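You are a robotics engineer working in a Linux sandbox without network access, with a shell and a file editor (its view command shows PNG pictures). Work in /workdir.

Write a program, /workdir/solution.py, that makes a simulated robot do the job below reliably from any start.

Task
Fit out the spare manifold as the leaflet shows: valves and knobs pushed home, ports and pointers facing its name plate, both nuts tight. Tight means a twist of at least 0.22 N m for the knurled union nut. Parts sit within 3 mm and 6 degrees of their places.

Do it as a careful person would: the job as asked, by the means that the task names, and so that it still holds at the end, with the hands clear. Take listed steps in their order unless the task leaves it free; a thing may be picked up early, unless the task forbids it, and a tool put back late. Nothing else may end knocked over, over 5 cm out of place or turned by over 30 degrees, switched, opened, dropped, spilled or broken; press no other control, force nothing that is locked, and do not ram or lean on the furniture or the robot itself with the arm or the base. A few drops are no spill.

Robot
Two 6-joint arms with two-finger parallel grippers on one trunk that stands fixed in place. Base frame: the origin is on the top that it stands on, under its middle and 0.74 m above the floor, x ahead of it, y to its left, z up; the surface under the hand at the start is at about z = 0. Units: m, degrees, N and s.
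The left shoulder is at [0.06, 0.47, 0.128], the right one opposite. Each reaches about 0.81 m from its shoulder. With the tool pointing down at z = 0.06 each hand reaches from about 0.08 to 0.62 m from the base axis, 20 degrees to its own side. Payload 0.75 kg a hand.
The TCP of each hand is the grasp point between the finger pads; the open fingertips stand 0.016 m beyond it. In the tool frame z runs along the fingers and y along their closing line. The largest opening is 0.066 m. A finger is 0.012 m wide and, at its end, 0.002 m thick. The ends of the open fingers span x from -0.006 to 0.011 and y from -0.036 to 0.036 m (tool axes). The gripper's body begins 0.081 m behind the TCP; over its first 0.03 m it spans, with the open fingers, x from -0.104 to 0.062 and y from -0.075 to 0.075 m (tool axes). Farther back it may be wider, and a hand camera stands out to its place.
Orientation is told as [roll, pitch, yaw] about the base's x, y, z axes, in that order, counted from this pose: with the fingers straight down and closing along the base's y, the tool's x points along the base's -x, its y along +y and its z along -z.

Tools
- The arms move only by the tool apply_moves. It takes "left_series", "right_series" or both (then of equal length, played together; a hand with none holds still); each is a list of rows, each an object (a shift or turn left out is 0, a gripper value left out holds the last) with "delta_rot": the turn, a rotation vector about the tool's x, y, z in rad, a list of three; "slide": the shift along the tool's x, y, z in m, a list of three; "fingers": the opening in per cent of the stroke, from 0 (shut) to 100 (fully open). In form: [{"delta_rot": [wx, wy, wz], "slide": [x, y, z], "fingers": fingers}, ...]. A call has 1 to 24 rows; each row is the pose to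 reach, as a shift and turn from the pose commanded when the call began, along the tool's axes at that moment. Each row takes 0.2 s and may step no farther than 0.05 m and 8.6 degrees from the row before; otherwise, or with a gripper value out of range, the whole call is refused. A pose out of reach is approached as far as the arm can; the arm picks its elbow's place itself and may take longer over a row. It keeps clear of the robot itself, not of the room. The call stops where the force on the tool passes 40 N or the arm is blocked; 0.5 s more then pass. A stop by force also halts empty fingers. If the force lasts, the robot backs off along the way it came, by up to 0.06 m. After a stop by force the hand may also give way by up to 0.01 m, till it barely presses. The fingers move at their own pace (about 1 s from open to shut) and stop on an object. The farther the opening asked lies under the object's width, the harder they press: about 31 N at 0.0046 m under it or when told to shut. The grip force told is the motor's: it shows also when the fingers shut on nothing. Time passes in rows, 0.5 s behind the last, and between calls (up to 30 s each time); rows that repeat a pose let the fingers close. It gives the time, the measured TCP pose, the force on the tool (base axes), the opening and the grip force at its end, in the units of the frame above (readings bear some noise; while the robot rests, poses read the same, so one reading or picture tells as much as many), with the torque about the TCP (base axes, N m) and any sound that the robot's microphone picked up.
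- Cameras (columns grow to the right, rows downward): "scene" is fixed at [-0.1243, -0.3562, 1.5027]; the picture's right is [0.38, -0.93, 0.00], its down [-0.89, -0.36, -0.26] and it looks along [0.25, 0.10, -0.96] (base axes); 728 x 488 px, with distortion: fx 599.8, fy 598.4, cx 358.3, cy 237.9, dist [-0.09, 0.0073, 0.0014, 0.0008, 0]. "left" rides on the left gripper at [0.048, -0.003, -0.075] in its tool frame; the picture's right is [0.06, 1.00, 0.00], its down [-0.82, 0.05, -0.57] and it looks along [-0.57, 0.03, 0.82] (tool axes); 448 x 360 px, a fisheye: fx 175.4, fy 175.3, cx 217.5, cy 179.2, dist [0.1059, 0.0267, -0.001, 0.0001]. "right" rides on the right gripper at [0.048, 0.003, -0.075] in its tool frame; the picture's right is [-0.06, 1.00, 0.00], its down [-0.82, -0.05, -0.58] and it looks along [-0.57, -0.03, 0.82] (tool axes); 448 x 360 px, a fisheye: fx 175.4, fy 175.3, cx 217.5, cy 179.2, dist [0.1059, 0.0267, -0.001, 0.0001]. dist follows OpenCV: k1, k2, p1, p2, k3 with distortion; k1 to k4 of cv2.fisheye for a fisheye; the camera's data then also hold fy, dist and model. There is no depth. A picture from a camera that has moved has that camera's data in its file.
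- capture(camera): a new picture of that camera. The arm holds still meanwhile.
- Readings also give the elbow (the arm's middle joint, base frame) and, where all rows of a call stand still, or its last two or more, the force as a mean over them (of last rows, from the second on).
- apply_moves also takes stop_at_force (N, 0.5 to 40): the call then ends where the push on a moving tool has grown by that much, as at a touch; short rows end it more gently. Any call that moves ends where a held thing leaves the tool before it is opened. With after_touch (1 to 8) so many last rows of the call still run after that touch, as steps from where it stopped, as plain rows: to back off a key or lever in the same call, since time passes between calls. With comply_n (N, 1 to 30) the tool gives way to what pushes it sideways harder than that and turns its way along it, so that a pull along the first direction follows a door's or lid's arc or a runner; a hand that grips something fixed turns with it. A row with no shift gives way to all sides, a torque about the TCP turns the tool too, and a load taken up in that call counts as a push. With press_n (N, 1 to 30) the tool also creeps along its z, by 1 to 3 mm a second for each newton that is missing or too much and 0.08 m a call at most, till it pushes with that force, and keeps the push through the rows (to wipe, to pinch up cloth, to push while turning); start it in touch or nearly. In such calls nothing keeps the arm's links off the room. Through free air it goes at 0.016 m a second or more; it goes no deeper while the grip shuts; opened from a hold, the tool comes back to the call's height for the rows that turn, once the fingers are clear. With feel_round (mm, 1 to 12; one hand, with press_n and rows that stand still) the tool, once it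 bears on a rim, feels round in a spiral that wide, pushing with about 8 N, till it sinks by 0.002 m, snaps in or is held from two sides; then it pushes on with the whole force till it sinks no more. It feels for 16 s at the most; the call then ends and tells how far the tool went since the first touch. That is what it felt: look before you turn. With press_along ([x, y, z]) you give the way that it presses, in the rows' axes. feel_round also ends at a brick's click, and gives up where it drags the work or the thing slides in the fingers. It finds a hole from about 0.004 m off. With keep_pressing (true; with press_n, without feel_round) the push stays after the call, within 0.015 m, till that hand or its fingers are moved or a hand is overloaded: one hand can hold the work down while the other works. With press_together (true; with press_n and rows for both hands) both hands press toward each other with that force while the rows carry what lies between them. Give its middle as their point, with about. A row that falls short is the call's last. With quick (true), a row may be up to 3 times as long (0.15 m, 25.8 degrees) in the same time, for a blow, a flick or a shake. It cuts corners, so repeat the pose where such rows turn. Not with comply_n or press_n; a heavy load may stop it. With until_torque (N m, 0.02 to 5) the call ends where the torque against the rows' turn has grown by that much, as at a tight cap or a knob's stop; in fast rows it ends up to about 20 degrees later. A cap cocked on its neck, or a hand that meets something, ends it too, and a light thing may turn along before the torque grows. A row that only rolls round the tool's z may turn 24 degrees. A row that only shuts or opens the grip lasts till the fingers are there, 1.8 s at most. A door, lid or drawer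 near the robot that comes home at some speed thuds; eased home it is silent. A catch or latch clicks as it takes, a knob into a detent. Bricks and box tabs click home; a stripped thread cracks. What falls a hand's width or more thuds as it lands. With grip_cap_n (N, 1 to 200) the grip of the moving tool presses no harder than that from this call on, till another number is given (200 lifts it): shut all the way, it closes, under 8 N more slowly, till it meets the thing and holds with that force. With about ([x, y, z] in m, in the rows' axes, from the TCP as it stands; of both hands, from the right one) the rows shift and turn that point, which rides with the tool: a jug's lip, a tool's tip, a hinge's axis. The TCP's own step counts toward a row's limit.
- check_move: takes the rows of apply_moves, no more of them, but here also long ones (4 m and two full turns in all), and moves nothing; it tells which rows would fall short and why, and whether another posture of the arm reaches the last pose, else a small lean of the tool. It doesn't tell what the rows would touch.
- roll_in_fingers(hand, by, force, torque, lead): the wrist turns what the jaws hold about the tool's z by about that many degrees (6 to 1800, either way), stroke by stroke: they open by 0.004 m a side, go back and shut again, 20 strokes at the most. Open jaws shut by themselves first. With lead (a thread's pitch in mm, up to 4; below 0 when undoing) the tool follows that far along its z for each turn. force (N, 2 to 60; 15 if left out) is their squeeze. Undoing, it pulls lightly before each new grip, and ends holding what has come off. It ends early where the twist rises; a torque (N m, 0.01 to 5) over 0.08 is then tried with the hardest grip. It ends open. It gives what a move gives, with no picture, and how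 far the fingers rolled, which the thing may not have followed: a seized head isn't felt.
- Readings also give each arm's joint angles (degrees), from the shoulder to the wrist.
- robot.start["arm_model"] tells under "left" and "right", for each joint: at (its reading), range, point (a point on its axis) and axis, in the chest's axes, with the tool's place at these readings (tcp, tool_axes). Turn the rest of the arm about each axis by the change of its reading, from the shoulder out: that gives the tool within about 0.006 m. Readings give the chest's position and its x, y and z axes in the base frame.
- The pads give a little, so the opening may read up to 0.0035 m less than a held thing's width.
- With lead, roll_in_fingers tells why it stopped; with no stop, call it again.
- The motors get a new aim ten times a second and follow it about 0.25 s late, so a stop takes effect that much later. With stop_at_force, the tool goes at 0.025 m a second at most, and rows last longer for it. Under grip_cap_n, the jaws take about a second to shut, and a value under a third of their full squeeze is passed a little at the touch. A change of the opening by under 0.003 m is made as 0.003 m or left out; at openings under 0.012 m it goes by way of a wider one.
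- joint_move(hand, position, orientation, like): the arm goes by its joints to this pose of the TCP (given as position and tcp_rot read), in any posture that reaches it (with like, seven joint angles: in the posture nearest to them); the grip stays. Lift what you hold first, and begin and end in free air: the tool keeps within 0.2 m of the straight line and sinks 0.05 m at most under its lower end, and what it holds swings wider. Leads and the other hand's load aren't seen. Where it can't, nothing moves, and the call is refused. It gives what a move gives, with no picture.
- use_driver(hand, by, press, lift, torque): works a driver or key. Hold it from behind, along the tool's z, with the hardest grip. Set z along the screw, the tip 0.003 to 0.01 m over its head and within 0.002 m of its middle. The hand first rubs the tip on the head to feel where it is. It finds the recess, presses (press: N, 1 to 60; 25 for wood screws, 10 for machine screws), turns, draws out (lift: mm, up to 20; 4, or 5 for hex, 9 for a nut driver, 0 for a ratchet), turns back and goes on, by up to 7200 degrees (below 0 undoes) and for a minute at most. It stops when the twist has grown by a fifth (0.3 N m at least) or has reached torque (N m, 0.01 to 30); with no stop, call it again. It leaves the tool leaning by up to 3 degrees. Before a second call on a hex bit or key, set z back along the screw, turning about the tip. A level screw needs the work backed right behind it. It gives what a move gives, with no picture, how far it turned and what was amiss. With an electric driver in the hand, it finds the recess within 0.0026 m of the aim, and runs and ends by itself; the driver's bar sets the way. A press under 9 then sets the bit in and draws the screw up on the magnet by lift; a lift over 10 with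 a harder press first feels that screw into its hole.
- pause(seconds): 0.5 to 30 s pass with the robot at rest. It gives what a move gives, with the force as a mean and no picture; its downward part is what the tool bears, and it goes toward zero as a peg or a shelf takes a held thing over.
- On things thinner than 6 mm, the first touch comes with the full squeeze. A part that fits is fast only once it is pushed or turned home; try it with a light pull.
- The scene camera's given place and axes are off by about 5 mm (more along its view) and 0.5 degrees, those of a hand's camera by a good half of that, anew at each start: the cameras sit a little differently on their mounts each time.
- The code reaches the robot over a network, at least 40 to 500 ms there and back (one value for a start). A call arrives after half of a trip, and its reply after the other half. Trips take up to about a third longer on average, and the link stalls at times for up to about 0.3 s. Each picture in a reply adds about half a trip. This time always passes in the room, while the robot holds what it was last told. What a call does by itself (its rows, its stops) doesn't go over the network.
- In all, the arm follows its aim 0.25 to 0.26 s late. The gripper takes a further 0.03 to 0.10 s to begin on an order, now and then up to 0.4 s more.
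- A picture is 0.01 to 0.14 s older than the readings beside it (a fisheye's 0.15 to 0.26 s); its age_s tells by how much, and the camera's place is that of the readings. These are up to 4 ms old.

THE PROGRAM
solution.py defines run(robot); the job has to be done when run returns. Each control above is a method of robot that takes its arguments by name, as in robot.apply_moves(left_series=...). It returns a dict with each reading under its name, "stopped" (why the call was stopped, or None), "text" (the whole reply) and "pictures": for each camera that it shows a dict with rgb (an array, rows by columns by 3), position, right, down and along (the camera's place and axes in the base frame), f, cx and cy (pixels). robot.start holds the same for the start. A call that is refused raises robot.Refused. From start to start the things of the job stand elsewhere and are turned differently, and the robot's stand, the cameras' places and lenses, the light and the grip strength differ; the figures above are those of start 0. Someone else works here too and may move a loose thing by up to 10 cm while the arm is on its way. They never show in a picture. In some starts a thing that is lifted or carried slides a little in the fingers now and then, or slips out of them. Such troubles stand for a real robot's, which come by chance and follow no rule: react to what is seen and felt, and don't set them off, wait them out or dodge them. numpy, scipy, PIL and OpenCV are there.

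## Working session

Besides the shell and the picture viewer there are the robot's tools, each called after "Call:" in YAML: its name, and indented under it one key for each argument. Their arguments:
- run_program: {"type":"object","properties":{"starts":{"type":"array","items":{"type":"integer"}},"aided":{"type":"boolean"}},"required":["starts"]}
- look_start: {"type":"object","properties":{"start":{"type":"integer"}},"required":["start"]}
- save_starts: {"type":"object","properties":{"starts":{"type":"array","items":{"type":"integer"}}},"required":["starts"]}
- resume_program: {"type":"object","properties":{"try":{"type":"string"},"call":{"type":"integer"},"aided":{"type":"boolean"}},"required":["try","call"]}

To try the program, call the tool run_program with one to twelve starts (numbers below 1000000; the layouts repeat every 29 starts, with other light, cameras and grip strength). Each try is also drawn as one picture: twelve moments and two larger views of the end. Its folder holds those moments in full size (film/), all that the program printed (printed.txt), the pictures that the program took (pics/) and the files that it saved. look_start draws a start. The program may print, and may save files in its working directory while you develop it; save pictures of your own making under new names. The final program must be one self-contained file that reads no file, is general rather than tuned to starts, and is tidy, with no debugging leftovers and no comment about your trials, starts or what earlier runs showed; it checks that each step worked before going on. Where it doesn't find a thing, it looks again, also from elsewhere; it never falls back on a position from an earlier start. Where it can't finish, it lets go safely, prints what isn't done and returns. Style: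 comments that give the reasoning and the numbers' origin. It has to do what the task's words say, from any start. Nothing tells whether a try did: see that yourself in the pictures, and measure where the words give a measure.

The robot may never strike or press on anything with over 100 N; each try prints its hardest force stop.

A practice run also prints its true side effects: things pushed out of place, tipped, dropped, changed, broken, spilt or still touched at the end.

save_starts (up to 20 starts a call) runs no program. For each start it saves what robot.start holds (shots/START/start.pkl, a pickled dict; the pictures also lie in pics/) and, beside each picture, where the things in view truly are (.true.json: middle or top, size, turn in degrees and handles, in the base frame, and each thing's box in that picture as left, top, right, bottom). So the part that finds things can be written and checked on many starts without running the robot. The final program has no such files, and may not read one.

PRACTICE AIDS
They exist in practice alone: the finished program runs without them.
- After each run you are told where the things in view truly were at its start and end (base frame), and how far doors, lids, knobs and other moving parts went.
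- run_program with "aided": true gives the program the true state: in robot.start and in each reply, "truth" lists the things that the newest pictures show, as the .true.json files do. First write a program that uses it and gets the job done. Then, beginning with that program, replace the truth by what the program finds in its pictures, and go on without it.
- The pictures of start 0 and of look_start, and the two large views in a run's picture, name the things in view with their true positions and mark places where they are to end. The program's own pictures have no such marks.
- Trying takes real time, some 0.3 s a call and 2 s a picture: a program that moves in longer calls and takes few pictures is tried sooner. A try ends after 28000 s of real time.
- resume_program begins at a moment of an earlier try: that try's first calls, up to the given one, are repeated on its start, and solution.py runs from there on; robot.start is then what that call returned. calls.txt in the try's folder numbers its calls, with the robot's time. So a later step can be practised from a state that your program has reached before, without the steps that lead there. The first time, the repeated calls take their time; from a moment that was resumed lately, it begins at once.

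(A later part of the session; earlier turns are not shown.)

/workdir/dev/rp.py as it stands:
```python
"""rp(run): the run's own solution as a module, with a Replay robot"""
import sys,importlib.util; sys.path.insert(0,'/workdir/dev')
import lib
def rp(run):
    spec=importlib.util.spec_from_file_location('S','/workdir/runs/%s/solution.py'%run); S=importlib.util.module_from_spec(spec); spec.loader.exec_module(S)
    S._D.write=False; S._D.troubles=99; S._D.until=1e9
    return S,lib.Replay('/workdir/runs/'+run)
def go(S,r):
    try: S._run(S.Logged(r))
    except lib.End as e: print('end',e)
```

```bash
cd /workdir; cat src/d_*.py; cat src/f_*.py
```

```text
# ---------------------------------------------------------------------------------------------
# Pictures, and fitting a shape's edges to them.
# ---------------------------------------------------------------------------------------------

class View:
    """One picture with its lens. pose is the camera's: x right, y down, z along the view."""

    def __init__(self, picture):
        self.rgb = picture['rgb']
        u, _, v = np.linalg.svd(np.array([picture['right'], picture['down'], picture['along']], float).T)
        self.pose = pose(u @ v, picture['position'])
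        self.focal = np.array([picture['f'], picture['fy']], np.float32)
        self.centre = np.array([picture['cx'], picture['cy']], np.float32)
        self.dist = [float(k) for k in picture['dist']]
        self.fisheye = picture['model'] == 'fisheye'
        self.arms = []                                           # the arms as they stood in it
        self.clear = np.zeros(self.rgb.shape[:2], np.uint8)      # 1 where the room can be seen
        self.clear[3:-3, 3:-3] = 1
        if self.fisheye:                                         # black beyond 228 px from the middle
            rows, columns = np.indices(self.clear.shape)
            self.clear[np.hypot(columns - self.centre[0], rows - self.centre[1]) > 218] = 0

    @property
    def eye(self):
        return self.pose[:3, 3]

    def pixels(self, X):
        """Where points given in the camera's axes show."""
        x, y, z, k = X[..., 0], X[..., 1], X[..., 2], self.dist
        if self.fisheye:
            r = np.maximum(np.sqrt(x * x + y * y), 1e-9)
            t = np.arctan2(r, z)
            s = t * t
            scale = t * (1 + s * (k[0] + s * (k[1] + s * (k[2] + s * k[3])))) / r
            a, b = x * scale, y * scale
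        else:
            x, y = x / z, y / z
            s = x * x + y * y
            scale = 1 + s * (k[0] + s * (k[1] + s * k[4]))
            a = x * scale + 2 * k[2] * x * y + k[3] * (s + 2 * x * x)
            b = y * scale + 2 * k[3] * x * y + k[2] * (s + 2 * y * y)
        return np.stack([a, b], -1) * self.focal + self.centre

    def project(self, points):
        return self.pixels(apply(inv(self.pose), points))

    def rays(self, uv):
        """The directions, in the room, in which these pixels look."""
        m = (np.asarray(uv, float) - self.centre) / self.focal
        if self.fisheye:
            r = np.maximum(norm(m), 1e-9)[..., None]
            t = np.linspace(0, 1.5, 300)
            t = np.interp(r, t * np.polyval([*self.dist[3::-1], 1], t * t), t)
            X = np.concatenate([m / r * np.sin(t), np.cos(t)], -1)
        else:
            X = np.concatenate([m, np.ones_like(m[..., :1])], -1)
            for _ in range(6):
                X[..., :2] += m - (self.pixels(X) - self.centre) / self.focal
        return unit(X) @ self.pose[:3, :3].T

    def shows(self, uv):
        return sample(self.clear, uv, cv2.INTER_NEAREST) > 0

    @functools.lru_cache(maxsize=6)
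    def slopes(self):
        """The slopes of the light across and down, and the gain that turns them into grey levels.
        The lens blurs light, not grey levels, so only the squared picture is steepest at an edge's true place."""
        light = cv2.GaussianBlur(np.square(self.rgb, dtype=np.float32), (0, 0), 0.6)
        gain = 0.5 / np.sqrt(light @ np.full(3, 1 / 3, np.float32) + 100)
        return cv2.Scharr(light, -1, 1, 0, scale=1 / 32), cv2.Scharr(light, -1, 0, 1, scale=1 / 32), gain

    def tones(self):
        """Logarithms of red over green, blue over green and brightness, counted from the grey bench."""
        r, g, b = cv2.split(np.log(cv2.GaussianBlur(self.rgb.astype(np.float32), (0, 0), 0.5) + 6))
        bright = (self.clear > 0) & (g >= np.percentile(g[self.clear > 0][::7], 40))
        # The colour casts stay within these bounds; the blue board and the green table don't.
        grey = bright & (abs(b - r) < 0.27) & (r + b - 2 * g > -0.2)
        return [tone - np.median(tone[grey if grey.any() else bright][::7]) for tone in (r - g, b - g, g)]

    def paints(self):
        """For each paint and pixel, how well the two agree (0 to 255); steel has no colour of its own."""
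        red, blue, light = self.tones()
        is_red = ramp(red, 0.15, 0.35) * ramp(blue + 1.3 * red, -0.2, 0)
        is_blue = ramp(blue - red, 0.55, 0.75)
        is_cream = ramp(-blue, 0.06, 0.13) * ramp(blue, -0.7, -0.5) * ramp(red, -0.1, -0.04) * (1 - is_red)
        is_dark = ramp(-light, 0.7, 1.1) * ramp(abs(blue - red), 0.35, 0.2)
        layers = [is_dark, is_red, is_blue, is_cream]
        return (255 * np.array([1 - np.max(layers, 0), *layers])).astype(np.uint8)

    def paint_at(self, paint, uv):
        return sample(self.paints[paint], uv) / np.float32(255)


def sample(image, uv, how=cv2.INTER_LINEAR):
    """The image's values at an array of pixel places of any shape; 0 outside."""
    flat = np.asarray(uv, np.float32).reshape(-1, 2)
    padded = np.zeros((len(flat) // 256 + 1, 256, 2), np.float32)
    padded.reshape(-1, 2)[:len(flat)] = flat.clip(-9, 9999)
    values = cv2.remap(image, padded, None, how).reshape(-1, *image.shape[2:])
    return values[:len(flat)].reshape(np.shape(uv)[:-1] + image.shape[2:])


class Edges:
    """The edges of a thing that a view should show, and the image edges near each."""

    def __init__(self, view, thing, others=(), gap=2.0):
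        self.view, self.to_camera = view, inv(view.pose) @ thing.pose
        P, tangents, outward, paint = thing.shape.edges(inv(self.to_camera)[:3, 3])
        uv, in_room = view.pixels(apply(self.to_camera, P)), apply(thing.pose, P)
        keep = np.flatnonzero(view.shows(uv))
        keep = keep[~hidden([thing], view.eye, in_room[keep], -0.25 * MM)]
        keep = keep[np.unique(np.floor(uv[keep] / gap) @ [1, 4096], return_index=True)[1]]
        keep = keep[~hidden([*others, *view.arms], view.eye, in_room[keep], 1.2 * MM)]
        self.points, self.paint, self.uv = P[keep], paint[keep].astype(int), uv[keep]
        self.outline = np.any(outward[keep] != 0, 1)
        # How each point's pixel moves with the point, along the thing's three axes.
        moved = view.pixels(apply(self.to_camera, self.points[:, None] + 1e-5 * np.eye(3)))
        motion = (moved - self.uv[:, None]) / 1e-5
        self.normals = unit(np.einsum('ni,nij->nj', tangents[keep], motion))[:, ::-1] * [1, -1]
        across = np.einsum('nij,nj->ni', motion, self.normals)
        side = np.where(np.sum(across * outward[keep], 1) < 0, -1, 1)[:, None]
        self.normals *= side
        self.jacobian = np.c_[across, np.cross(self.points, across)] * side    # px across the edge for a unit step

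    def search(self, reach, count=4):
        """The strongest image edges within reach across each edge: offsets (px) and strengths (0 to 1)."""
        offsets = np.arange(-reach - 0.5, reach + 0.75, 0.5)
        uv = self.uv[:, None] + offsets[:, None] * self.normals[:, None]
        gx, gy, gain = (sample(image, uv, cv2.INTER_CUBIC) for image in self.view.slopes())
        across = np.sum((gx * self.normals[:, :1, None] + gy * self.normals[:, 1:, None]) ** 2, -1) / 3
        aligned = across / (np.sum(gx * gx + gy * gy, -1) / 3 + 1e-6)
        g = np.sqrt(across)
        before, here, after = g[:, :-2], g[:, 1:-1], g[:, 2:]
        # Grain makes slopes of 1 to 2 grey levels a pixel; from 10 on an edge counts nearly in full.
        contrast = (here * gain[:, 1:-1]) ** 2
        strength = contrast / (contrast + 5.0 ** 2) * aligned[:, 1:-1] ** 3
        strength *= (here >= before) & (here > after) & self.view.shows(uv[:, 1:-1])
        places = offsets[1:-1] + 0.25 * (before - after) / np.minimum(before - 2 * here + after, -1e-6)
        best = np.argsort(-strength, 1)[:, :count]
        strength = np.take_along_axis(strength, best, 1)
        return np.where(strength > 0, np.take_along_axis(places, best, 1), 0), strength

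    def by_colour(self, offsets):
        """Rates image edges: a painted part's outline has that paint inside, and less of it outside."""
        weights = np.ones(offsets.shape)
        for paint in set(self.paint[self.outline]) - {STEEL}:
            these = self.outline & (self.paint == paint)
            uv, normals = self.uv[these, None], self.normals[these, None]
            inside, outside = (self.view.paint_at(paint, uv + (offsets[these, :, None] + px) * normals) for px in (-1.7, 2.2))
            weights[these] = 0.1 + 0.9 * ramp(inside - outside, 0, 0.4)
        return weights


EDGE_NOISE = 1.2   # px; some 0.3 px at each point, but neighbours err alike


def fit(views, thing, stiffness, reaches=(8, 4, 2), others=(), prior=None):
    """A copy of the thing, moved till its edges lie on those of the pictures.

    stiffness is the information matrix of the pose prior (the thing's if left out), in its own axes.
    The copy tells the count of its edge points, the share of them that found an edge, and the pictures' information matrix.
    """
    prior = thing.pose if prior is None else prior
    thing = thing.at(thing.pose)
    for reach in reaches:
        thing.count, thing.share, thing.information, gathered = 0, 0.0, np.zeros((6, 6)), []
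        for view in views:
            edges = Edges(view, thing, others, gap=2.0 if reach < 5 else 3.0)
            if len(edges.points) >= 8:
                offsets, strength = edges.search(reach)
                if thing.kind in SHAPES:
                    strength *= edges.by_colour(offsets)
                gathered.append((edges.jacobian, offsets, strength))
        if not gathered:
            break
        J, offsets, strength = (np.concatenate(arrays) for arrays in zip(*gathered))
        pull, step = stiffness @ step_between(thing.pose, prior), np.zeros(6)
        # Each point is drawn to the image edges near it, within a window that narrows as the pose settles.
        for sigma in np.geomspace(reach / 2, max(0.5, reach / 5), 8):
            likely = strength * np.exp(-0.5 * ((offsets - (J @ step)[:, None]) / sigma) ** 2)
            total = likely.sum(1)
            found, sure = (likely * offsets).sum(1) / (total + 1e-12), total / (total + 0.12)
            weight = sure / max(EDGE_NOISE, sigma) ** 2
            thing.information = J.T @ (J * weight[:, None])
            step = np.linalg.solve(thing.information + stiffness, J.T @ (weight * found) + pull)
        thing.pose, thing.count, thing.share = nudged(thing.pose, step), len(sure), sure.mean()
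    return thing


@functools.lru_cache(maxsize=3)
def edge_maps(view):
    """For eight directions, how near each pixel is to an edge across that direction."""
    gx, gy, gain = view.slopes()
    xx, xy, yy = ((a * b) @ np.full(3, 1 / 3, np.float32) * gain ** 2 for a, b in ((gx, gx), (gx, gy), (gy, gy)))
    maps = []
    for phi in np.arange(8) * np.pi / 8:
        c, s = np.float32(np.cos(phi)), np.float32(np.sin(phi))
        across = c * c * xx + 2 * c * s * xy + s * s * yy
        strength = across / (across + 6.0 ** 2) * np.square(np.square(across / (xx + yy + 1e-6))) * view.clear
        maps.append(cv2.GaussianBlur(cv2.dilate(strength, np.ones((3, 3))), (0, 0), 2))
    return np.array(maps)


def sweep(views, thing, pivot, spread, others=(), count=3000):
    """Copies of the thing worth fitting, best first: it is tried at random steps of that spread in the axes of pivot."""
    prepared = []
    for view in views:
        edges = Edges(view, thing, others, gap=7.0)
        bins = np.round(heading(edges.normals) * 8 / np.pi).astype(int) % 8
        # Long parallel edges would outvote the few that fix the place along them.
        weight = (np.bincount(bins, minlength=8)[bins] + 10.0) ** -0.5
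        prepared.append((view, apply(inv(pivot) @ thing.pose, edges.points), bins, weight, edge_maps(view)))

    def rate(steps):
        poses = pose(about(2, steps[:, 5]) @ about(1, steps[:, 4]) @ about(0, steps[:, 3]), steps[:, :3])
        score = 0
        for view, points, bins, weight, maps in prepared:
            T = (inv(view.pose) @ pivot @ poses).astype(np.float32)
            uv = view.pixels(points.astype(np.float32) @ T[:, :3, :3].transpose(0, 2, 1) + T[:, None, :3, 3])
            uv = np.round(uv.clip(0, np.float32(maps.shape[:0:-1]) - 1)).astype(int)
            score = score + maps[bins, uv[..., 1], uv[..., 0]] @ weight
        return score, poses

    random = np.random.default_rng(0)
    steps = random.normal(size=(count, 6)) * spread
    steps = steps[np.argsort(-np.concatenate([rate(some)[0] for some in np.array_split(steps, count // 500)]))[:8]]
    for scale in (0.25, 0.12, 0.06):
        tries = steps[:, None] + random.normal(size=(len(steps), 60, 6)) * spread * scale
        tries[:, 0] = steps
        steps = tries[np.arange(len(steps)), rate(tries.reshape(-1, 6))[0].reshape(len(steps), -1).argmax(1)]
    scores, poses = rate(steps)
    return [thing.at(pivot @ T @ inv(pivot) @ thing.pose) for T in poses[np.argsort(-scores)]]


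def best_of(fitted):
    return max(fitted, key=lambda thing: thing.share)


def loosely(thing, mm, degrees):
    """The information matrix for a thing whose middle and turn are known so well in the room's axes."""
    return known_to(mm, degrees, shift(*-thing.middle) @ thing.pose)
# ---------------------------------------------------------------------------------------------
# The room: what stands where, ways through it, and places to look from.
# ---------------------------------------------------------------------------------------------

class Trouble(Exception):
    """A step did not work out; the job goes on from what can then be seen."""


# Where a hand may go first, and come from last, on its way: outward from the shoulder, to its left, and up.
# The low ones bring a load out from under the side ports of the fitted valves.
DETOURS = [(0, 0, 0.04), (-0.01, 0, 0.08), (-0.03, 0, 0.13), (-0.07, 0, 0.18), (-0.13, 0, 0.22), (0.08, 0, 0.15), (-0.1, 0, 0.08),
           *((out, side * way, up) for out, side, up in ((-0.06, 0.13, 0.17), (0.03, 0.13, 0.17), (0, 0.08, 0.03), (-0.06, 0.06, 0.02))
             for way in (-1, 1))]


def raised(q, detour):
    """The joint angles with the hand so displaced, as far as their ranges allow."""
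    return np.clip(inverse(shift(*about(2, q[0]) @ detour) @ forward(q)), LOWEST, HIGHEST)


def as_load(part):
    return None if part is None else np.c_[part.skin, np.full(len(part.skin), MM)]


# Directions for the tool to look in: every 45 degrees about its z, at slants up to 54 degrees.
OUTLOOKS = np.array([yaw(towards) @ pitch(np.pi - slant * DEG) @ yaw(spin)
                     for slant in (0, 18, 36, 54) for towards in np.arange(12 if slant else 1) * 30 * DEG
                     for spin in np.arange(8) * 45 * DEG])
SIGHT = unit(np.array([-0.2, 0, 1]))           # in tool axes, a line from the camera that passes clear of the fingertips


class Room:
    """Both arms and all that stands on the bench. One arm works at a time, while the other is parked."""

    def __init__(self, robot):
        self.link = Link(robot)
        self.arms = [Arm(self.link, name) for name in ('left', 'right')]
        self.fixed, self.parts = [], []          # the manifold, the scenery and the robot's stand; the job's parts
        self.working = None                      # the arm that isn't parked
        self.lost = []                           # missing parts as last seen; they may yet be there, so the arms keep clear
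        self.fallen = None                       # a part that has slipped out, where it was last held
        self.searches = 0                        # how often the bench has been gone over for what is missing now
        self.random = np.random.default_rng(0)

    def things(self, *without):
        return [thing for thing in self.fixed + self.parts if thing not in without]

    def forget(self, part):
        self.parts.remove(part)
        self.lost.append(part)

    def other(self, arm):
        return self.arms[arm is self.arms[0]]

    def park(self, arm):
        self.travel(arm, inverse(PARKED))
        self.working = None

    def route(self, arm, goal, width):
        """Joint angles to go through to the goal: straight there, or with either end raised first."""
        things = self.things() + self.lost + [self.other(arm).body(with_hand=True)]
        load = as_load(arm.load)
        ends = np.array([arm.q, goal])
        places, room = forward(ends)[:, :3, 3], arm.room_at(ends, width, things, load)

        @functools.cache
        def spare(a, b):
            """The least that a leg leaves beyond the 12 mm wanted; near its ends less will do."""
            q = between(np.array(a), np.array(b), 0.012, 4 * DEG)
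            away = norm(forward(q)[:, None, :3, 3] - places)
            wanted = np.minimum((room - 0.3 * abs(room) - MM + 0.15 * away).min(1), 0.012)
            return (arm.room_at(q, width, things, load) - wanted).min()

        starts, goals = ([tuple(q)] + [tuple(raised(q, detour)) for detour in DETOURS] for q in ends)
        ways = [(starts[0], a, b, goals[0]) for a in starts for b in goals]
        ways.sort(key=lambda way: (abs(np.diff(way, axis=0)) @ [0.3, 1, 1, 0.1, 0.1, 0.05]).sum())
        for least in (0, -0.006):
            for way in ways:
                if all(spare(way[i], way[i + 1]) >= least for i in (0, 2, 1)):
                    return [np.array(q) for before, q in zip(way, way[1:]) if q != before]
        raise Trouble(f'the {arm.name} arm finds no way')

    def travel(self, arm, goal, width=None, rest=0):
        """Take the arm to these joint angles; each leg is a call of its own, so that no corner is cut."""
        if self.working not in (None, arm):
            self.park(self.working)
        self.working = arm
        width = None if arm.load else width
        legs = self.route(arm, goal, max(arm.width, width or 0))
        for q in legs:
            if arm.swing_to(q, width=width, rest=rest if q is legs[-1] else 0):
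                raise Trouble(f'the {arm.name} arm was stopped on its way')

    def viewpoint(self, arm, point, distance, unlike=(), slant=0.0):
        """Joint angles for a free sight of the point, near that slant and from another side than the views in unlike."""
        sights = OUTLOOKS[:, :3, :3] @ SIGHT
        eyes = point - distance * sights
        tools = pose(p=eyes) @ OUTLOOKS @ shift(*-arm.mount[:3, 3])
        q = arm.solve(tools)
        cost = strain(q) + 2 * abs(angle_between(sights, -EZ) - slant) + 0.25 * abs(q - arm.q).max(1)
        cost[tools[:, 2, 3] < 0.07] = np.inf     # stay above all that may lie there unseen
        for view in unlike:
            cost += 3 * ramp(angle_between(sights, point - view.eye), 40 * DEG, 10 * DEG)
        things = self.things() + self.lost + [self.other(arm).body(with_hand=True)] * (self.working in (None, arm))
        # What lies at the point itself doesn't count as hiding it.
        screens = [thing for thing in self.things() if thing.kind != 'unexplored' and norm(thing.middle - point) > 0.02]
        order = np.argsort(cost)[:min(np.isfinite(cost).sum(), 96)]
        for some in np.array_split(order, len(order) // 12 + 1):
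            for i in some[arm.room_at(q[some], FULL_OPENING, things, as_load(arm.load)) > 0.012]:
                if not hidden(screens, eyes[i], point[None] - 0.02 * sights[i], 4 * MM)[0]:
                    return q[i], cost[i]
        return None, np.inf

    def look(self, arm):
        """A picture from the hand; where the manifold shows in it, that corrects the arm's calibration."""
        view = arm.look()
        view.arms.append(self.other(arm).body(with_hand=True))
        others = self.parts + ([arm.load.at(arm.tool @ arm.load.pose)] if arm.load else [])
        if len(Edges(view, MANIFOLD, others, gap=7.0).points) < 30:
            return view
        # Till it is calibrated, the camera may be off by 6 degrees, or 20 px.
        tries = sweep([view], MANIFOLD, view.pose, spread_of(8, 3.5))[:3] if len(arm.sightings) < 4 else [MANIFOLD]
        seen = best_of(fit([view], guess, known_to(20, 6), (6, 3, 2), others) for guess in tries)
        if seen.share > 0.45:
            arm.calibrate(view, seen)
            arm.local = inv(fit([view], MANIFOLD, known_to(0.8, 0.25, inv(view.pose)), (3, 2), others).pose)
            view.pose = arm.local @ view.pose
        return view

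    def look_at(self, point, distance, arms=None, unlike=(), slant=0.0):
        """A picture of the point from whichever of the arms has the best sight of it; None if none has any."""
        options = [(arm, *self.viewpoint(arm, point, distance, unlike, slant)) for arm in arms or self.arms]
        arm, q, _ = min(options, key=lambda option: option[2] + 0.7 * (option[0] is not self.working))
        if q is None:
            return None
        self.travel(arm, q, FULL_OPENING, rest=1)
        return self.look(arm)
```

```bash
cd /workdir; cat src/e_*.py; cat dev/x_dbg.py; cat dev/x_fault2.py; cat dev/t56.py; cat dev/snap.py; cat dev/t55.py
```

```text
# ---------------------------------------------------------------------------------------------
# The arms: kinematics, calibration on the manifold, and moves that allow for the joints' friction.
# ---------------------------------------------------------------------------------------------

UPPER_ARM, FOREARM, HAND = np.array([0.05955, 0, 0.3]), 0.3, 0.1997        # from robot.start['arm_model']
# The joints' ranges, narrowed by the 5 degrees that a reading may be off and away from the
# stretched elbow and the straight wrist, where small moves of the tool need large ones of the joints.
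LOWEST, HIGHEST = np.array([-165, -95, 16, -150, 14, -168]) * DEG, np.array([165, 64, 168, 150, 120, 168]) * DEG
FULL_OPENING = 0.0659
PARKED = shift(0.24, 0, 0.17) @ pitch(np.pi)     # the tool at rest: straight ahead of the shoulder, well above the bench
CAMERA_MOUNTS = {'left': pose(rot(np.array([-28.14, -26.45, 83.64]) * DEG), (0.04774, -0.0029, -0.075)),
                 'right': pose(rot(np.array([-26.88, -28.6, 90.19]) * DEG), (0.04774, 0.003, -0.075))}
# A finger's corners in tool axes (mm, y from its pad): the two of its tip, and up its two sharp edges.
FINGER_CORNERS = np.array([(9.06, 0.03, 16.3), (-1.1, -0.1, 16.1), (19.75, 24.26, -38), (-27.42, 7.33, -55)])
FINGER_OUTLINE = np.array([(9.3, -0.3, 16.6), (-1.3, -0.4, 16.4), (-27.4, 7, -55), (-25, 6, -80), (-20, 35, -80),
                           (20, 35, -80), (21, 27, -62), (26, 26, -58), (27, 24, -46), (19.8, 24.5, -38)])
PAD_X, TIP_Z = 4.0, 16.4                     # mm; the middle of a fingertip's edge, in tool axes
# The gripper's rail (its face is 73 mm behind the TCP), its motor, camera and wrist, as spheres in tool axes, with 4 mm to spare.
BODY = np.array([(x, y, -89, 20) for x in (-12, 12) for y in range(-63, 64, 21)]
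                + [(x, y, -96, 20) for x in (-89, -65, -40) for y in (-15, 15)]
                + [(48, 0, -88, 24), (-70, 0, -125, 37), (0, 0, -130, 50), (0, 0, -170, 47), (0, 0, -200, 47)]) * MM


def make_keep_out():
    """Round its mast and its arms' feet the robot lets no hand in; these sizes are fitted to what check_move tells.
    Within 10 mm of them it may still hold the hand back, which does no harm: the grasp falls short and another is tried."""
    shape = Shape(40).lathe([(65, 0), (65, 45), (45, 120), (45, 900)])
    for side in (1, -1):
        shape.lathe([(125, 0), (125, 28), (69, 146), (69, 175)], (60, 470 * side, 0))
    return Thing('robot', shape, np.eye(4))


KEEP_OUT = make_keep_out()


def links(q):
    """For arrays of joint angles: the elbow, the wrist and the tool's pose, counted from the shoulder."""
    q = np.moveaxis(q, -1, 0)
    R = about(2, q[0]) @ about(1, q[1])
    elbow = R @ UPPER_ARM
    R = R @ about(1, q[2] - np.pi / 2)
    wrist = elbow + FOREARM * R[..., 0]
    R = R @ about(0, q[3]) @ about(1, q[4]) @ about(0, q[5]) @ about(1, np.pi / 2)
    return elbow, wrist, pose(R, wrist + HAND * R[..., 2])


def forward(q):
    return links(q)[2]


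def inverse(T):
    """The joint angles, elbow up, for arrays of tool poses; out of reach the arm is stretched."""
    x, y, z = np.moveaxis(T[..., :3, 3] - HAND * T[..., :3, 2], -1, 0)
    out, upper = np.hypot(x, y), norm(UPPER_ARM)
    span = np.hypot(out, z)
    rise = np.arctan2(z, out) + np.arccos(np.clip((upper ** 2 + span ** 2 - FOREARM ** 2) / (2 * upper * span), -1, 1))
    waist, shoulder = np.arctan2(y, x), np.arctan2(UPPER_ARM[2], UPPER_ARM[0]) - rise
    dip = np.arctan2(upper * np.sin(rise) - z, out - upper * np.cos(rise))
    M = about(1, -dip) @ about(2, -waist) @ T[..., :3, :3] @ about(1, -np.pi / 2)
    return np.stack([waist, shoulder, dip - shoulder + np.pi / 2, np.arctan2(M[..., 1, 0], -M[..., 2, 0]),
                     np.arccos(np.clip(M[..., 0, 0], -1, 1)), np.arctan2(M[..., 0, 1], M[..., 0, 2])], -1)


def joint_margin(q):
    return np.minimum(q - LOWEST, HIGHEST - q).min(-1)


def strain(q):
    """What a posture costs: little in the middle of the ranges, inf outside them. A nearly
    stretched arm is the least exact, and its friction reads as up to 27 N."""
    margin = joint_margin(q)
    cost = ramp(margin, 14 * DEG, 0) + 2 * ramp(q[..., 2], 42 * DEG, 16 * DEG) + 0.2 * abs(q[..., 3])
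    return np.where(margin < 0, np.inf, cost)


def friction(q):
    """How far each joint sags under its command, and by how much more that has to lead it before it moves.
    Both are fitted to commands and readings, and grow with the levers at which the links' weights hang."""
    elbow, wrist, T = links(q)
    upper, fore, hand = np.array([elbow, wrist - elbow, T[:3, 2]]) @ (np.cos(q[0]), np.sin(q[0]), 0)
    load = 3.3 * upper + 1.84 * fore + 0.14 * hand
    return (np.array([0, 0.21 + load, 2.37 * fore - 0.31, 0, 0.25 * hand, 0]) * DEG,
            np.array([0.14, 0.52 + 0.53 * abs(load), 0.47, 0.19, 0.2, 0.22]) * DEG)


def finger_edges(width):
    s = Shape(1.0)
    for side in (1, -1):
        a, b, c, d = (FINGER_CORNERS + [0, width / MM / 2, 0]) * [1, side, 1]
        for start, end, first, last in ((a, b, 0.12, 0.88), (b, d, 0.03, 0.95), (a, c, 0.03, 0.9)):
            s.line(start + first * (end - start), start + last * (end - start), EX - EZ, EX - EZ)
    return s


# Points on one finger in tool axes (mm, y from its pad); it widens and thickens from the tip on.
FINGER = np.array([(x, y, TIP_Z - back, 0) for back in (0, 4, 8, 13, 19, 26, 34, 43, 54, 66, 80)
                   for x in np.linspace(-1.3 - 0.366 * back, 9.3 + 0.2 * back, 3 if back < 30 else 4)
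                   for y in (0.1 * back, 2 + 0.42 * min(back, 60))])


def fingers_at(width):
    """Both fingers as spheres without radius, for an opening or an array of them."""
    one = FINGER * MM + np.multiply.outer(width, [0, 0.5, 0, 0])[..., None, :]
    return np.concatenate([one, one * [1, -1, 1, 1]], -2)


ROUGH_HAND = np.vstack([fingers_at(0.046)[::7], BODY])


def placed(T, spheres):
    """Points or spheres given in the axes of each of the poses T, in the outer axes."""
    centres, radii = spheres[..., :3] @ np.swapaxes(T[..., :3, :3], -1, -2) + T[..., None, :3, 3], spheres[..., 3:]
    return np.concatenate([centres, np.broadcast_to(radii, centres.shape[:-1] + radii.shape[-1:])], -1)


class Link:
    """The line to the robot; it keeps the newest readings."""

    def __init__(self, robot):
        self.robot, self.readings = robot, robot.start

    def call(self, name, **arguments):
        self.readings = getattr(self.robot, name)(**arguments)
        return self.readings

    def picture(self, camera):
        return self.robot.capture(camera=camera)['pictures'][camera]


class Arm:
    """One arm. Its poses and joint angles are the true ones, in the bench frame, unless named as read."""

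    def __init__(self, link, name):
        self.link, self.name, self.side = link, name, 1 if name == 'left' else -1
        self.shoulder_read = np.array([0.06, 0.47 * self.side, 0.1281])
        self.base = np.eye(4)                    # the robot's base in the bench frame
        self.errors = np.zeros(15)               # of the joints (6), the shoulder's place (3), the camera (6)
        self.sightings = []
        self.local = np.eye(4)                   # what the newest picture adds to them, for this posture
        self.aim = np.eye(4)                     # the commanded pose, which the robot doesn't tell
        self.adrift = True                       # whether a stop, a push or a row out of reach has changed that
        self.load, self.grasp = None, None       # the part in the fingers, at its pose in tool axes, and how it was taken
        self.sight = None                        # the view that gave that pose
        # The fingers show in every picture, and so tell how the camera really sits on the hand.
        view = View(link.robot.start['pictures'][name])
        view.pose = CAMERA_MOUNTS[name]
        fingers = Thing('fingers', finger_edges(self.width), np.eye(4))
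        self.mount = inv(fit([view], fingers, known_to(2.5, 0.2), (16, 10, 6, 4, 2, 2)).pose) @ CAMERA_MOUNTS[name]

    def reading(self, what):
        return np.array(self.link.readings[f'{self.name}_{what}'], float)

    @property
    def width(self):
        return float(self.reading('width'))

    @property
    def read(self):
        """The joint angles as read; the tool's pose gives them finer than their own readings do."""
        a, b, c = self.reading('tcp_rot') * DEG
        return inverse(pose(about(2, c) @ about(1, b) @ about(0, a) @ about(1, np.pi), self.reading('position') - self.shoulder_read))

    @property
    def q(self):
        return self.read + self.errors[:6]

    @property
    def shoulder(self):
        return self.local @ self.base @ shift(*self.shoulder_read + self.errors[6:9])

    @property
    def tool(self):
        return self.shoulder @ forward(self.q)

    def solve(self, T):
        return inverse(inv(self.shoulder) @ T)

    # ----- the room that it takes up

    def foot(self):
        shape = Shape(40).lathe([(111, 0), (111, 22), (72, 22), (72, 175)])
        return Thing('arm', shape, self.base @ shift(*self.shoulder_read[:2]))

    def body(self, with_hand):
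        """The links as they stand now, generously."""
        elbow, wrist, T = links(self.q)
        shape = Shape(40).rod(-0.15 * elbow / MM, 1.15 * elbow / MM, 68).rod(elbow / MM, wrist / MM, 52)
        if with_hand:
            shape.lathe([(50, -240), (112, -150), (112, -78), (70, -60), (42, 18)], T[:3, 3] / MM, T[:3, :3])
        return Thing('arm', shape, self.shoulder)

    def leeway(self, q):
        """How far the hand keeps off the robot itself, which goes by the angles as read. The wrist
        also has to stay ahead of the waist's axis, or the waist would swing round."""
        elbow, wrist, T = links(q - self.errors[:6])
        hand = placed(T, ROUGH_HAND)
        along = np.clip(hand[..., :3] @ elbow[..., None] / (UPPER_ARM @ UPPER_ARM), 0, 1)
        upper_arm = norm(hand[..., :3] - along * elbow[..., None, :]) - hand[..., 3] - 0.07
        ahead = wrist[..., 0] * np.cos(q[..., 0]) + wrist[..., 1] * np.sin(q[..., 0]) - 0.07
        return np.minimum(np.minimum(gaps(hand + np.r_[self.shoulder_read, 0], [KEEP_OUT], bench=False), upper_arm).min(-1), ahead)

    def room_at(self, q, width, things, load=None):
        """How far the arm at these joint angles, with this load (spheres in tool axes), keeps off the things and itself."""
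        elbow, wrist, T = links(q)
        forearm = wrist[..., None, :] + np.array([0.2, 0.45, 0.7])[:, None] * (elbow - wrist)[..., None, :]
        spheres = np.concatenate([placed(T, fingers_at(width)), placed(T, BODY if load is None else np.vstack([BODY, load])),
                                  np.concatenate([forearm, np.full(forearm.shape[:-1] + (1,), 0.05)], -1)], -2)
        return np.minimum(gaps(placed(self.shoulder, spheres), things).min(-1), self.leeway(q))

    # ----- seeing

    def cameras(self, read, errors):
        """The camera's poses for arrays of readings (second index) and of errors (first index)."""
        tools = shift(*(self.shoulder_read + errors[:, None, 6:9]).transpose(2, 0, 1)) @ forward(read + errors[:, None, :6])
        return self.base @ tools @ np.array([nudged(self.mount, e[9:]) for e in errors])[:, None]

    def place_camera(self, view):
        view.pose = self.cameras(view.read[None], self.errors[None])[0, 0]

    def look(self):
        """A picture from this hand, with the fingers masked; the arm must have come to rest."""
        view = View(self.link.picture(self.name))
        view.arm, view.read, view.arms = self, self.read, [self.body(with_hand=False)]
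        self.local = np.eye(4)
        self.place_camera(view)
        view.clear[338:] = 0                     # the palm
        for side in (1, -1):
            corners = (FINGER_OUTLINE * MM + EY * self.width / 2) * [1, side, 1]
            outline = np.linspace(corners, np.roll(corners, -1, 0), 8, axis=1).reshape(-1, 3)
            uv = np.round(view.pixels(apply(inv(nudged(self.mount, self.errors[9:])), outline))).astype(np.int32)
            cv2.fillPoly(view.clear, [uv], 0)
            cv2.polylines(view.clear, [uv], True, 0, 6)
        return view

    def calibrate(self, view, seen):
        """Take in how this view showed the manifold, and solve for the arm's errors anew."""
        camera = inv(seen.pose) @ view.pose
        covariance = np.linalg.inv(carry(camera).T @ seen.information @ carry(camera) + known_to(50, 20))
        # The model of constant joint errors holds to about 0.5 mm and 0.15 degrees.
        covariance += np.diag(spread_of(0.5, 0.15) ** 2)
        self.sightings.append((view.read, camera, np.linalg.cholesky(np.linalg.inv(covariance)).T))
        del self.sightings[10:-24]               # the survey's, which lie wide apart, and the newest stay
        read, cameras, weights = (np.array(column) for column in zip(*self.sightings))
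        expected = np.r_[np.full(6, 2.5 * DEG), np.full(3, 10 * MM), spread_of(0.4, 0.15)]
        for _ in range(4):                       # Gauss-Newton, in units of the expected errors, soft on outliers
            D = inv(cameras) @ self.cameras(read, self.errors + np.vstack([np.zeros(15), np.diag(expected) / 100]))
            misfits = (weights @ np.concatenate([D[..., :3, 3], sine_vector(D[..., :3, :3])], -1)[..., None]).reshape(16, -1)
            J = (misfits[1:] - misfits[0]) * 100
            trust = J / np.hypot(1, misfits[0] / 2)
            self.errors = self.errors - expected * np.linalg.solve(trust @ J.T + np.eye(15), trust @ misfits[0] + self.errors / expected)
        self.place_camera(view)

    # ----- moving

    def send(self, aims, width=None, **options):
        """Command these poses, one a row; gives why the robot stopped, or None."""
        for first in range(0, len(aims), 21):    # so that a call turns the tool by less than half a turn
            steps = [step_between(self.aim, aim) for aim in aims[first:first + 21]]
            rows = [{'slide': step[:3].tolist(), 'delta_rot': step[3:].tolist()} for step in steps]
            if width is not None:
                rows[0]['fingers'] = float(np.clip(100 * width / FULL_OPENING, 0, 100))
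            reply = self.link.call('apply_moves', **{f'{self.name}_series': rows}, **options)
            self.aim = nudged(self.aim, steps[-1])
            self.adrift |= bool(reply['stopped']) or 'press_n' in options or 'out of reach' in reply['text']
            if reply['stopped']:
                return reply['stopped']
        return None

    def follow(self, joints, width=None, rest=0, **options):
        """Go through these joint angles, each command leading its joint by just its slack; rest adds rows that stand still."""
        if self.adrift:
            self.anchor()
        lead, commands = np.zeros(6), [inverse(self.aim)]
        goals = np.array(joints) - self.errors[:6]
        for goal, step in zip(goals, np.diff([self.read, *goals], axis=0)):
            lead = np.clip(lead + step / (0.1 * DEG), -1, 1)
            sag, slack = friction(goal + self.errors[:6])
            command = goal - sag + lead * slack
            jump = step_between(forward(commands[-1]), forward(command))
            rows = max(norm(jump[:3]) / 0.045, norm(jump[3:]) / (8 * DEG))
            commands.extend(np.linspace(commands[-1], command, int(rows) + 2)[1:])
        return self.send(forward(np.array(commands[1:] + commands[-1:] * rest)), width, **options)

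    def line(self, goal, pace=0.02, turn=6 * DEG, **options):
        """Take the tool straight to the goal, by at most that shift and turn a row."""
        start = self.tool
        step = step_between(start, goal)
        rows = int(max(norm(step[:3]) / pace, norm(step[3:]) / turn)) + 1
        poses = np.array([nudged(start, step * (i + 1) / rows) for i in range(rows)])
        return self.follow(self.solve(poses), **options)

    def miss(self, goal):
        return norm(self.tool[:3, 3] - goal[:3, 3])

    def settle(self, goal, within, tries, **options):
        """Go to the goal, and again till the tool is that near. Each call ends some 0.9 mm off
        along each axis by chance, so only a small share of a miss is taken for a lasting error."""
        aim = goal
        for _ in range(tries):
            if self.line(aim, **options) or self.miss(goal) < within:
                break
            aim = shift(*0.3 * np.clip((goal - self.tool)[:3, 3], -3 * MM, 3 * MM)) @ aim

    def swing_to(self, q, **options):
        """Turn all joints evenly to the angles q, at 0.2 m/s at most."""
        return self.follow(between(self.q, q, 0.04, 7.5 * DEG)[1:], **options)

    def grip(self, width, **options):
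        return self.send([self.aim], width, **options)

    def jump_to(self, T, **options):
        """Command this pose outright, counted from the shoulder as read; unlike rows, that leaves the command known."""
        R = T[:3, :3] @ about(1, np.pi)
        angles = np.arctan2([R[2, 1], -R[2, 0], R[1, 0]], [R[2, 2], norm(R[:2, 0]), R[0, 0]])
        self.link.call('joint_move', hand=self.name, position=(T[:3, 3] + self.shoulder_read).tolist(),
                       orientation=(angles / DEG).tolist(), **options)
        self.aim, self.adrift = T, False

    def anchor(self):
        """Make the command known again by commanding the present pose; failing that, a stop has left it at the reading."""
        try:
            self.jump_to(forward(self.read - friction(self.q)[0]), like=self.reading('joint angles').tolist())
        except self.link.robot.Refused:
            self.aim, self.adrift = forward(self.read), False


def between(a, b, pace, angle):
    """Joint angles from a to b, so close that the tool shifts and turns by no more than that between them."""
    poses = forward(np.linspace(a, b, 9))
    steps = inv(poses[:-1]) @ poses[1:]
    turned = np.arccos(np.clip((np.trace(steps[:, :3, :3], axis1=1, axis2=2) - 1) / 2, -1, 1))
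    return np.linspace(a, b, int(8 * max(norm(steps[:, :3, 3]).max() / pace, turned.max() / angle)) + 2)
import pickle, time, resource, os, builtins, traceback
np.set_printoptions(precision=1, suppress=True, linewidth=200)
_NAMES={'centring ring':'ring','hose nipple':'nipple','blanking plug':'plug','manifold y valve':'valve','cream stem knob':'knob','knurled union nut':'nut'}
class _D: troubles=7; until=2300; n=0; t=0; f=None; truth=[]; y=None; room=None; depth=0; view=None; write=True; lines=[]
def _log(*a):
    s='%d %.0fs '%(_D.n,_D.t)+' '*_D.depth+' '.join(str(x) for x in a); _D.lines.append(s)
    if _D.f: _D.f.write(s+'\n'); _D.f.flush()
class Logged:
    def __init__(s, r):
        s.r = r; s.start = r.start; s.Refused = r.Refused; s.f = open('log.pkl', 'wb') if _D.write else None; s.dump(('start', {}, r.start))
    def dump(s,x):
        if s.f: pickle.dump(x, s.f); s.f.flush()
        r=x[2]; _D.t=r.get('t',_D.t); T=r.get('truth')
        if T:
            _D.truth=T if isinstance(T,list) else T.get('things',[])
            for t in _D.truth:
                if _D.y is None and t['name']=='new cartridge': _D.y=t['centre'][1]-.42
                if _D.y is None and t['name']=='red clamp bar': _D.y=t['centre'][1]-.57
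        if r.get('stopped'): _log('STOPPED',r['stopped'])
        if r.get('heard'): _log('HEARD',r['heard'])
    def __getattr__(s, n):
        def f(**k):
            if len(_said)>=_D.troubles or _D.t>_D.until: raise SystemError('capped')
            r = getattr(s.r, n)(**k); _D.n += 1; s.dump((n, k, r)); return r
        return f
def _true(p):
    c=[t for t in _D.truth if _NAMES.get(t['name'])==p.kind]
    if not c or _D.y is None: return ''
    t=min(c,key=lambda t:norm(np.array(t['centre'])-(.28,_D.y,0)-p.middle)); e=(p.middle-np.array(t['centre'])+(.28,_D.y,0))*1e3
    if p.kind in('valve','knob') and t.get('tilt',0)<20 and p.pose[2,2]>.9:
        h=(t['yaw']-90)*DEG; e[:2]-=p.shape.bounds[0][0]*1e3*(p.pose[:2,0]-(np.cos(h),np.sin(h)))
        return 'axerr%s tt%.0f dh%.0f'%(e,t.get('tilt',0),wrap(heading(p.pose[:3,0])-h)/DEG)
    return 'err%s tt%.0f ty%.0f'%(e,t.get('tilt',0),t.get('yaw',0))
def _p(p): return '%s%s tilt%.0f hd%.0f'%(p.kind,p.middle*1e3,angle_between(p.pose[:3,2],EZ)/DEG,heading(p.pose[:3,0])/DEG)+(' s%.2f(e%.2f)'%(sureness(p),p.share) if hasattr(p,'quality') and hasattr(p,'share') else '')+' '+_true(p)
def _shot(name,view,p):
    if not _D.write or not hasattr(view,'rgb'): return
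    os.makedirs('v',exist_ok=True); u=view.project(p.skin); c=(u.min(0)+u.max(0))/2; h=max(30,np.ptp(u,axis=0).max()*.75); s=240/(2*h)
    M=np.array([[s,0,120-s*c[0]],[0,s,120-s*c[1]]]); im=cv2.warpAffine((255*(view.rgb[...,::-1]/255.)**.7).astype(np.uint8),M,(240,240),flags=cv2.INTER_CUBIC)
    for x in Edges(view,p,gap=3/s*2).uv: cv2.circle(im,tuple(int(v*16) for v in M@np.r_[x,1]),14,(0,255,0),-1,cv2.LINE_AA,4)
    cv2.imwrite('v/%04d_%s.png'%(_D.n,name),im)
def _wrap(name,before=None,after=None,indent=0):
    f=globals()[name]
    def g(*a,**k):
        if before: before(*a,**k)
        _D.depth+=indent
        try: r=f(*a,**k)
        finally: _D.depth-=indent
        if after: after(r,*a,**k)
        return r
    globals()[name]=g
def _keep(r,views,part,*a,**k): _D.last=(views,r)
_wrap('rated',after=_keep)
def _rec(r,views,g,others,*a):
    if _D.t>_D.t0:
        _log('recognise',_p(r)); v=sharpest(views,r,others)
        if v: _shot('rec',v[0],r)
_D.t0=1e9
_wrap('recognise',after=_rec)
def _found(r,room,*a):
    _D.t0=_D.t; _log('search done; missing',missing(room),'cpu %.0f'%time.process_time())
    if not a[1:] and _D.t<200:
        for p in room.parts: _log('  ',_p(p))
_wrap('search',after=_found)
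_wrap('lose',lambda room,p:_log('LOSE',_p(p)))
_wrap('bring',lambda room,seat,l:_log('== bring',seat.name),indent=1)
_wrap('fasten',lambda room,seat:_log('== fasten',seat.name,'turned %.1f'%(seat.turned()/DEG),seat.pushed),indent=1)
_wrap('put_aside',lambda *a:_log('== put aside'),indent=1)
_wrap('search_again',lambda *a:_log('== search again'),indent=1)
def _take(room,arm,part,g,views):
    G=inv(g['band'])@g['pose']; _log('take',arm.name,_p(part),'band',g['band'][:3,3]*1e3,'lean %.0f cost %.1f'%(angle_between(-G[:3,2],EZ)/DEG,g['cost']),'toolz',(part.pose@g['pose'])[:3,2])
_wrap('take',_take,indent=1)
def _close(arm,tool,back):
    if back>.03: _log('last look',_p(_D.last[1])); _shot('take',_D.last[0][0],_D.last[1])
_wrap('close_in',_close,lambda r,arm,tool,back:_log('closed in',step_between(tool,arm.tool)/spread_of(1,1),'q',arm.q/DEG))
_ML=measure_load
def measure_load(room,arm):
    before=arm.load.pose; L=room.look; got=[]
    room.look=lambda a:got.append(L(a)) or got[-1]
    try: known=_ML(room,arm)
    finally: del room.look
    p=arm.load.at(arm.tool@arm.load.pose); p.shape=_D.last[1].shape; p=rated(got,fit(got,p,known_to(.01,.01),(2,),room.things()),room.things()); b=inv(arm.grasp['pose']); _shot('held',got[0],p)
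    d=lambda A:np.r_[(arm.load.pose@arm.grasp['band']-A@arm.grasp['band'])[:3,3]*1e3,rotvec(arm.load.pose[:3,:3]@A[:3,:3].T)/DEG]
    _log('held w%.1f'%(arm.width*1e3),'vs plan',d(b),'vs last',d(before),_p(p),'' if known else 'UNKNOWN'); return known
_wrap('put',lambda room,arm,goals:_log('put',len(goals.poses)) if goals.entry else _log('STAGE'),indent=1)
_wrap('sink',lambda arm,tool,e:_log('sink from',(arm.tool-tool)[:3,3]*1e3,'q',arm.q/DEG),lambda r,arm,tool,e:_log('sunk',(arm.tool-tool)[:3,3]*1e3,'F',arm.reading('contact_force'),'w%.1f'%(arm.width*1e3)))
_EX=examine
def examine(room,seat,height,**k):
    try: z=_EX(room,seat,height,**k)
    finally:
        V,p=_D.last
        _log('examine',seat.name,'z%.1f'%(p.pose[2,3]*1e3),'xy',(p.pose[:2,3]-(0,seat.y))*1e3,_p(p),len(V))
        for i,v in enumerate(V[:2]): _shot('exam%d'%i,v,p)
    return z
_wrap('from_above',after=lambda r,room,seat,*a,**k:_log('above',r[0].name,'q',r[0].q/DEG))
_wrap('run_down',after=lambda r,arm,tool,turn:_log('stroke',r,'Tz %.2f'%arm.reading('ft_torque')[2],step_between(tool,arm.tool)/spread_of(1,1),'w%.1f'%(arm.width*1e3)))
_wrap('tighten',after=lambda r,arm,tool:_log('tighten %.2f'%r,step_between(tool,arm.tool)/spread_of(1,1)))
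_SEND=Arm.send
def _send(s,aims,width=None,**o):
    r=_SEND(s,aims,width,**o)
    if 'press_n' in o: _log('press',o['press_n'],s.tool[:3,3]*1e3,'F',s.reading('contact_force'),'w%.1f'%(s.width*1e3))
    return r
Arm.send=_send
_JT=Arm.jump_to
def _jt(s,T,**o):
    a=s.tool; t=_D.t; _JT(s,T,**o)
    if o: _log('anchor moved',(s.tool-a)[:3,3]*1e3,'in %.1f s'%(_D.t-t))
Arm.jump_to=_jt
_FG=Room.forget
def _fg(s,p): _log('forget',_p(p)); _FG(s,p)
Room.forget=_fg
_said=[]
def print(*a): _log('PRINT',*a); _said.append(' '.join(map(str,a)))
_run=run
def run(robot):
    if _D.write: _D.f=open('dbg.txt','w')
    try: _run(Logged(robot))
    except Exception: _log(traceback.format_exc()); builtins.print(traceback.format_exc()[-300:])
    builtins.print('%d troubles; %s; t %.0f cpu %.0f s, %d MB' % (len(_said)-1,''.join(_said[-1:])[:150],_D.t,time.process_time(), resource.getrusage(resource.RUSAGE_SELF).ru_maxrss // 1024))
_MS=make_seats
def make_seats():
    s=_MS(); return s[:7]+[s[10]]
_EX2=examine; _faked=set()
def examine(room,seat,height,**k):
    pick=int(abs(room.arms[0].base[1,3])*1e5)%2
    plan=({('left centring ring',0):'lose',('blanking plug',0):'sit',('hose nipple',1):'lose',('right union nut',0):'sit',('valve 1',0):'lose',('knob 1',0):'sit'},
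          {('right centring ring',0):'sit',('hose nipple',0):'lose',('blanking plug',1):'sit',('left union nut',0):'lose',('valve 1',0):'sit',('knob 1',0):'lose'})[pick]
    key=(seat.name,int(bool(k)))
    if key in plan and key not in _faked:
        _faked.add(key); part=seat.part; _log('FAKE',key,plan[key]); seat.part,seat.done=None,False
        if plan[key]=='lose':
            if seat.under: seat.under.done=False
            lose(room,part)
        part.troubles+=1; raise Trouble('fake')
    return _EX2(room,seat,height,**k)
"""later sights that changed the in-hand pose: error before / after"""
import glob,re,sys,numpy as np
for f in sorted(glob.glob('runs/0[23]*/dbg.txt')):
    if f<'runs/'+sys.argv[1] or '035_start165' in f: continue
    n=0;prev=None
    for l in open(f):
        if m:=re.search(r'take \w+ \w+\[.*lean (\d+)',l): n=0; lean=m[1]; sunk=0
        if 'sunk' in l or 'press' in l: sunk=1
        m=re.search(r'held w([\d.]+) vs plan \[(.*?)\] vs last \[(.*?)\] (\w+)\[(.*?)\] tilt(\d+).* s([\d.]+)\(e([\d.]+).*err\[(.*?)\] tt(\d+)',l)
        if m:
            n+=1; d=np.array(m[3].split(),float); e=np.array(m[9].split(),float)
            if n>1 and abs(d).max()>.3: print(f.split('/')[1].replace('_start','/'),l.split()[0],m[4],'lean',lean,'look',n,'sunk' if sunk else '    ','d %.1f mm %.0f deg'%(np.linalg.norm(d[:3]),np.linalg.norm(d[3:])),'s',m[7],'tilt',m[6],'true',m[10],'err %.1f (was %.1f)'%(np.linalg.norm(e),prev))
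            prev=np.linalg.norm(e)
"""at(run, fn, call): replays the run till function fn is entered at or after that call; gives (S, args, r)"""
from rp import *
import numpy as np, glob, ast
class Stop(BaseException): pass
def at(run,fn,call):
    S,r=rp(run); G={}; F=getattr(S,fn)
    def g(*a,**k):
        if S._D.n>=call: G['a']=a; raise Stop()
        return F(*a,**k)
    setattr(S,fn,g)
    try: go(S,r)
    except Stop: pass
    setattr(S,fn,F)
    return S,G.get('a'),r
def renew(S,*names):
    """takes these top-level functions/constants from the present sources"""
    for f in sorted(glob.glob('/workdir/src/*.py')):
        for node in ast.parse(open(f).read()).body:
            nm=getattr(node,'name',None) or (isinstance(node,ast.Assign) and ast.unparse(node.targets[0]))
            if nm in names: exec(compile(ast.Module([node],[]),f,'exec'),vars(S))
"""replays a run; the present measure_load and recognise are run beside the run's own"""
from snap import *
import sys,time,copy
run=sys.argv[1]; last=int(sys.argv[2]) if len(sys.argv)>2 else 9999
S,r=rp(run); oldML=S.measure_load; oldRec=S.recognise; oldPos=S.possible
keep={k:getattr(S,k) for k in ('measure_load','recognise','possible','check_load')}
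renew(S,'measure_load','recognise','possible','on_bench'); newML,newRec,newPos=S.measure_load,S.recognise,S.possible
vars(S).update(keep)
def ML(room,arm):
    if S._D.n>last: raise Stop()
    state=arm.load.pose.copy(),arm.sight; L=room.look; got=[]
    room.look=lambda a:got.append(L(a)) or got[-1]
    orig=S._ML
    try: orig(room,arm)
    finally: del room.look
    old=arm.load.pose.copy(),arm.sight
    arm.load.pose,arm.sight=state; room.look=lambda a:got[0]; S.check_load=lambda *a:None; t=time.time()
    known=newML(room,arm); del room.look; S.check_load=keep['check_load']
    d=S.step_between(old[0],arm.load.pose)/S.spread_of(1,1)
    if not known or abs(d).max()>.5: print(run,S._D.n,'known',known,d,S._p(arm.load.at(arm.tool@arm.load.pose)),'%.1fs'%(time.time()-t),flush=True)
    arm.load.pose,arm.sight=old
def Rec(views,g,others,earlier=None):
    a=oldRec(views,g,others,earlier)
    if a.kind=='nut' or earlier is not None and earlier.middle[2]>.075:
        S.possible=newPos; b=newRec(views,g,others,earlier); S.possible=oldPos
        over=b.at(b.pose@S.shift(z=.025)@S.pitch(np.pi)); V=S.sharpest(views,b,others); o=S.refit(V,S.at_rest(over,others),others,(5,5,1),(2,2,12))
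        if S.sureness(b)>.6: print(run,S._D.n,len(V),'old',S._p(a),'| new t%.0f s%.2f'%(S.angle_between(b.pose[:3,2],S.EZ)/S.DEG,S.sureness(b)),'flipped %.2f'%S.sureness(o),flush=True)
    return a
S.measure_load=ML; S.recognise=Rec
try: go(S,r)
except Stop: pass
```

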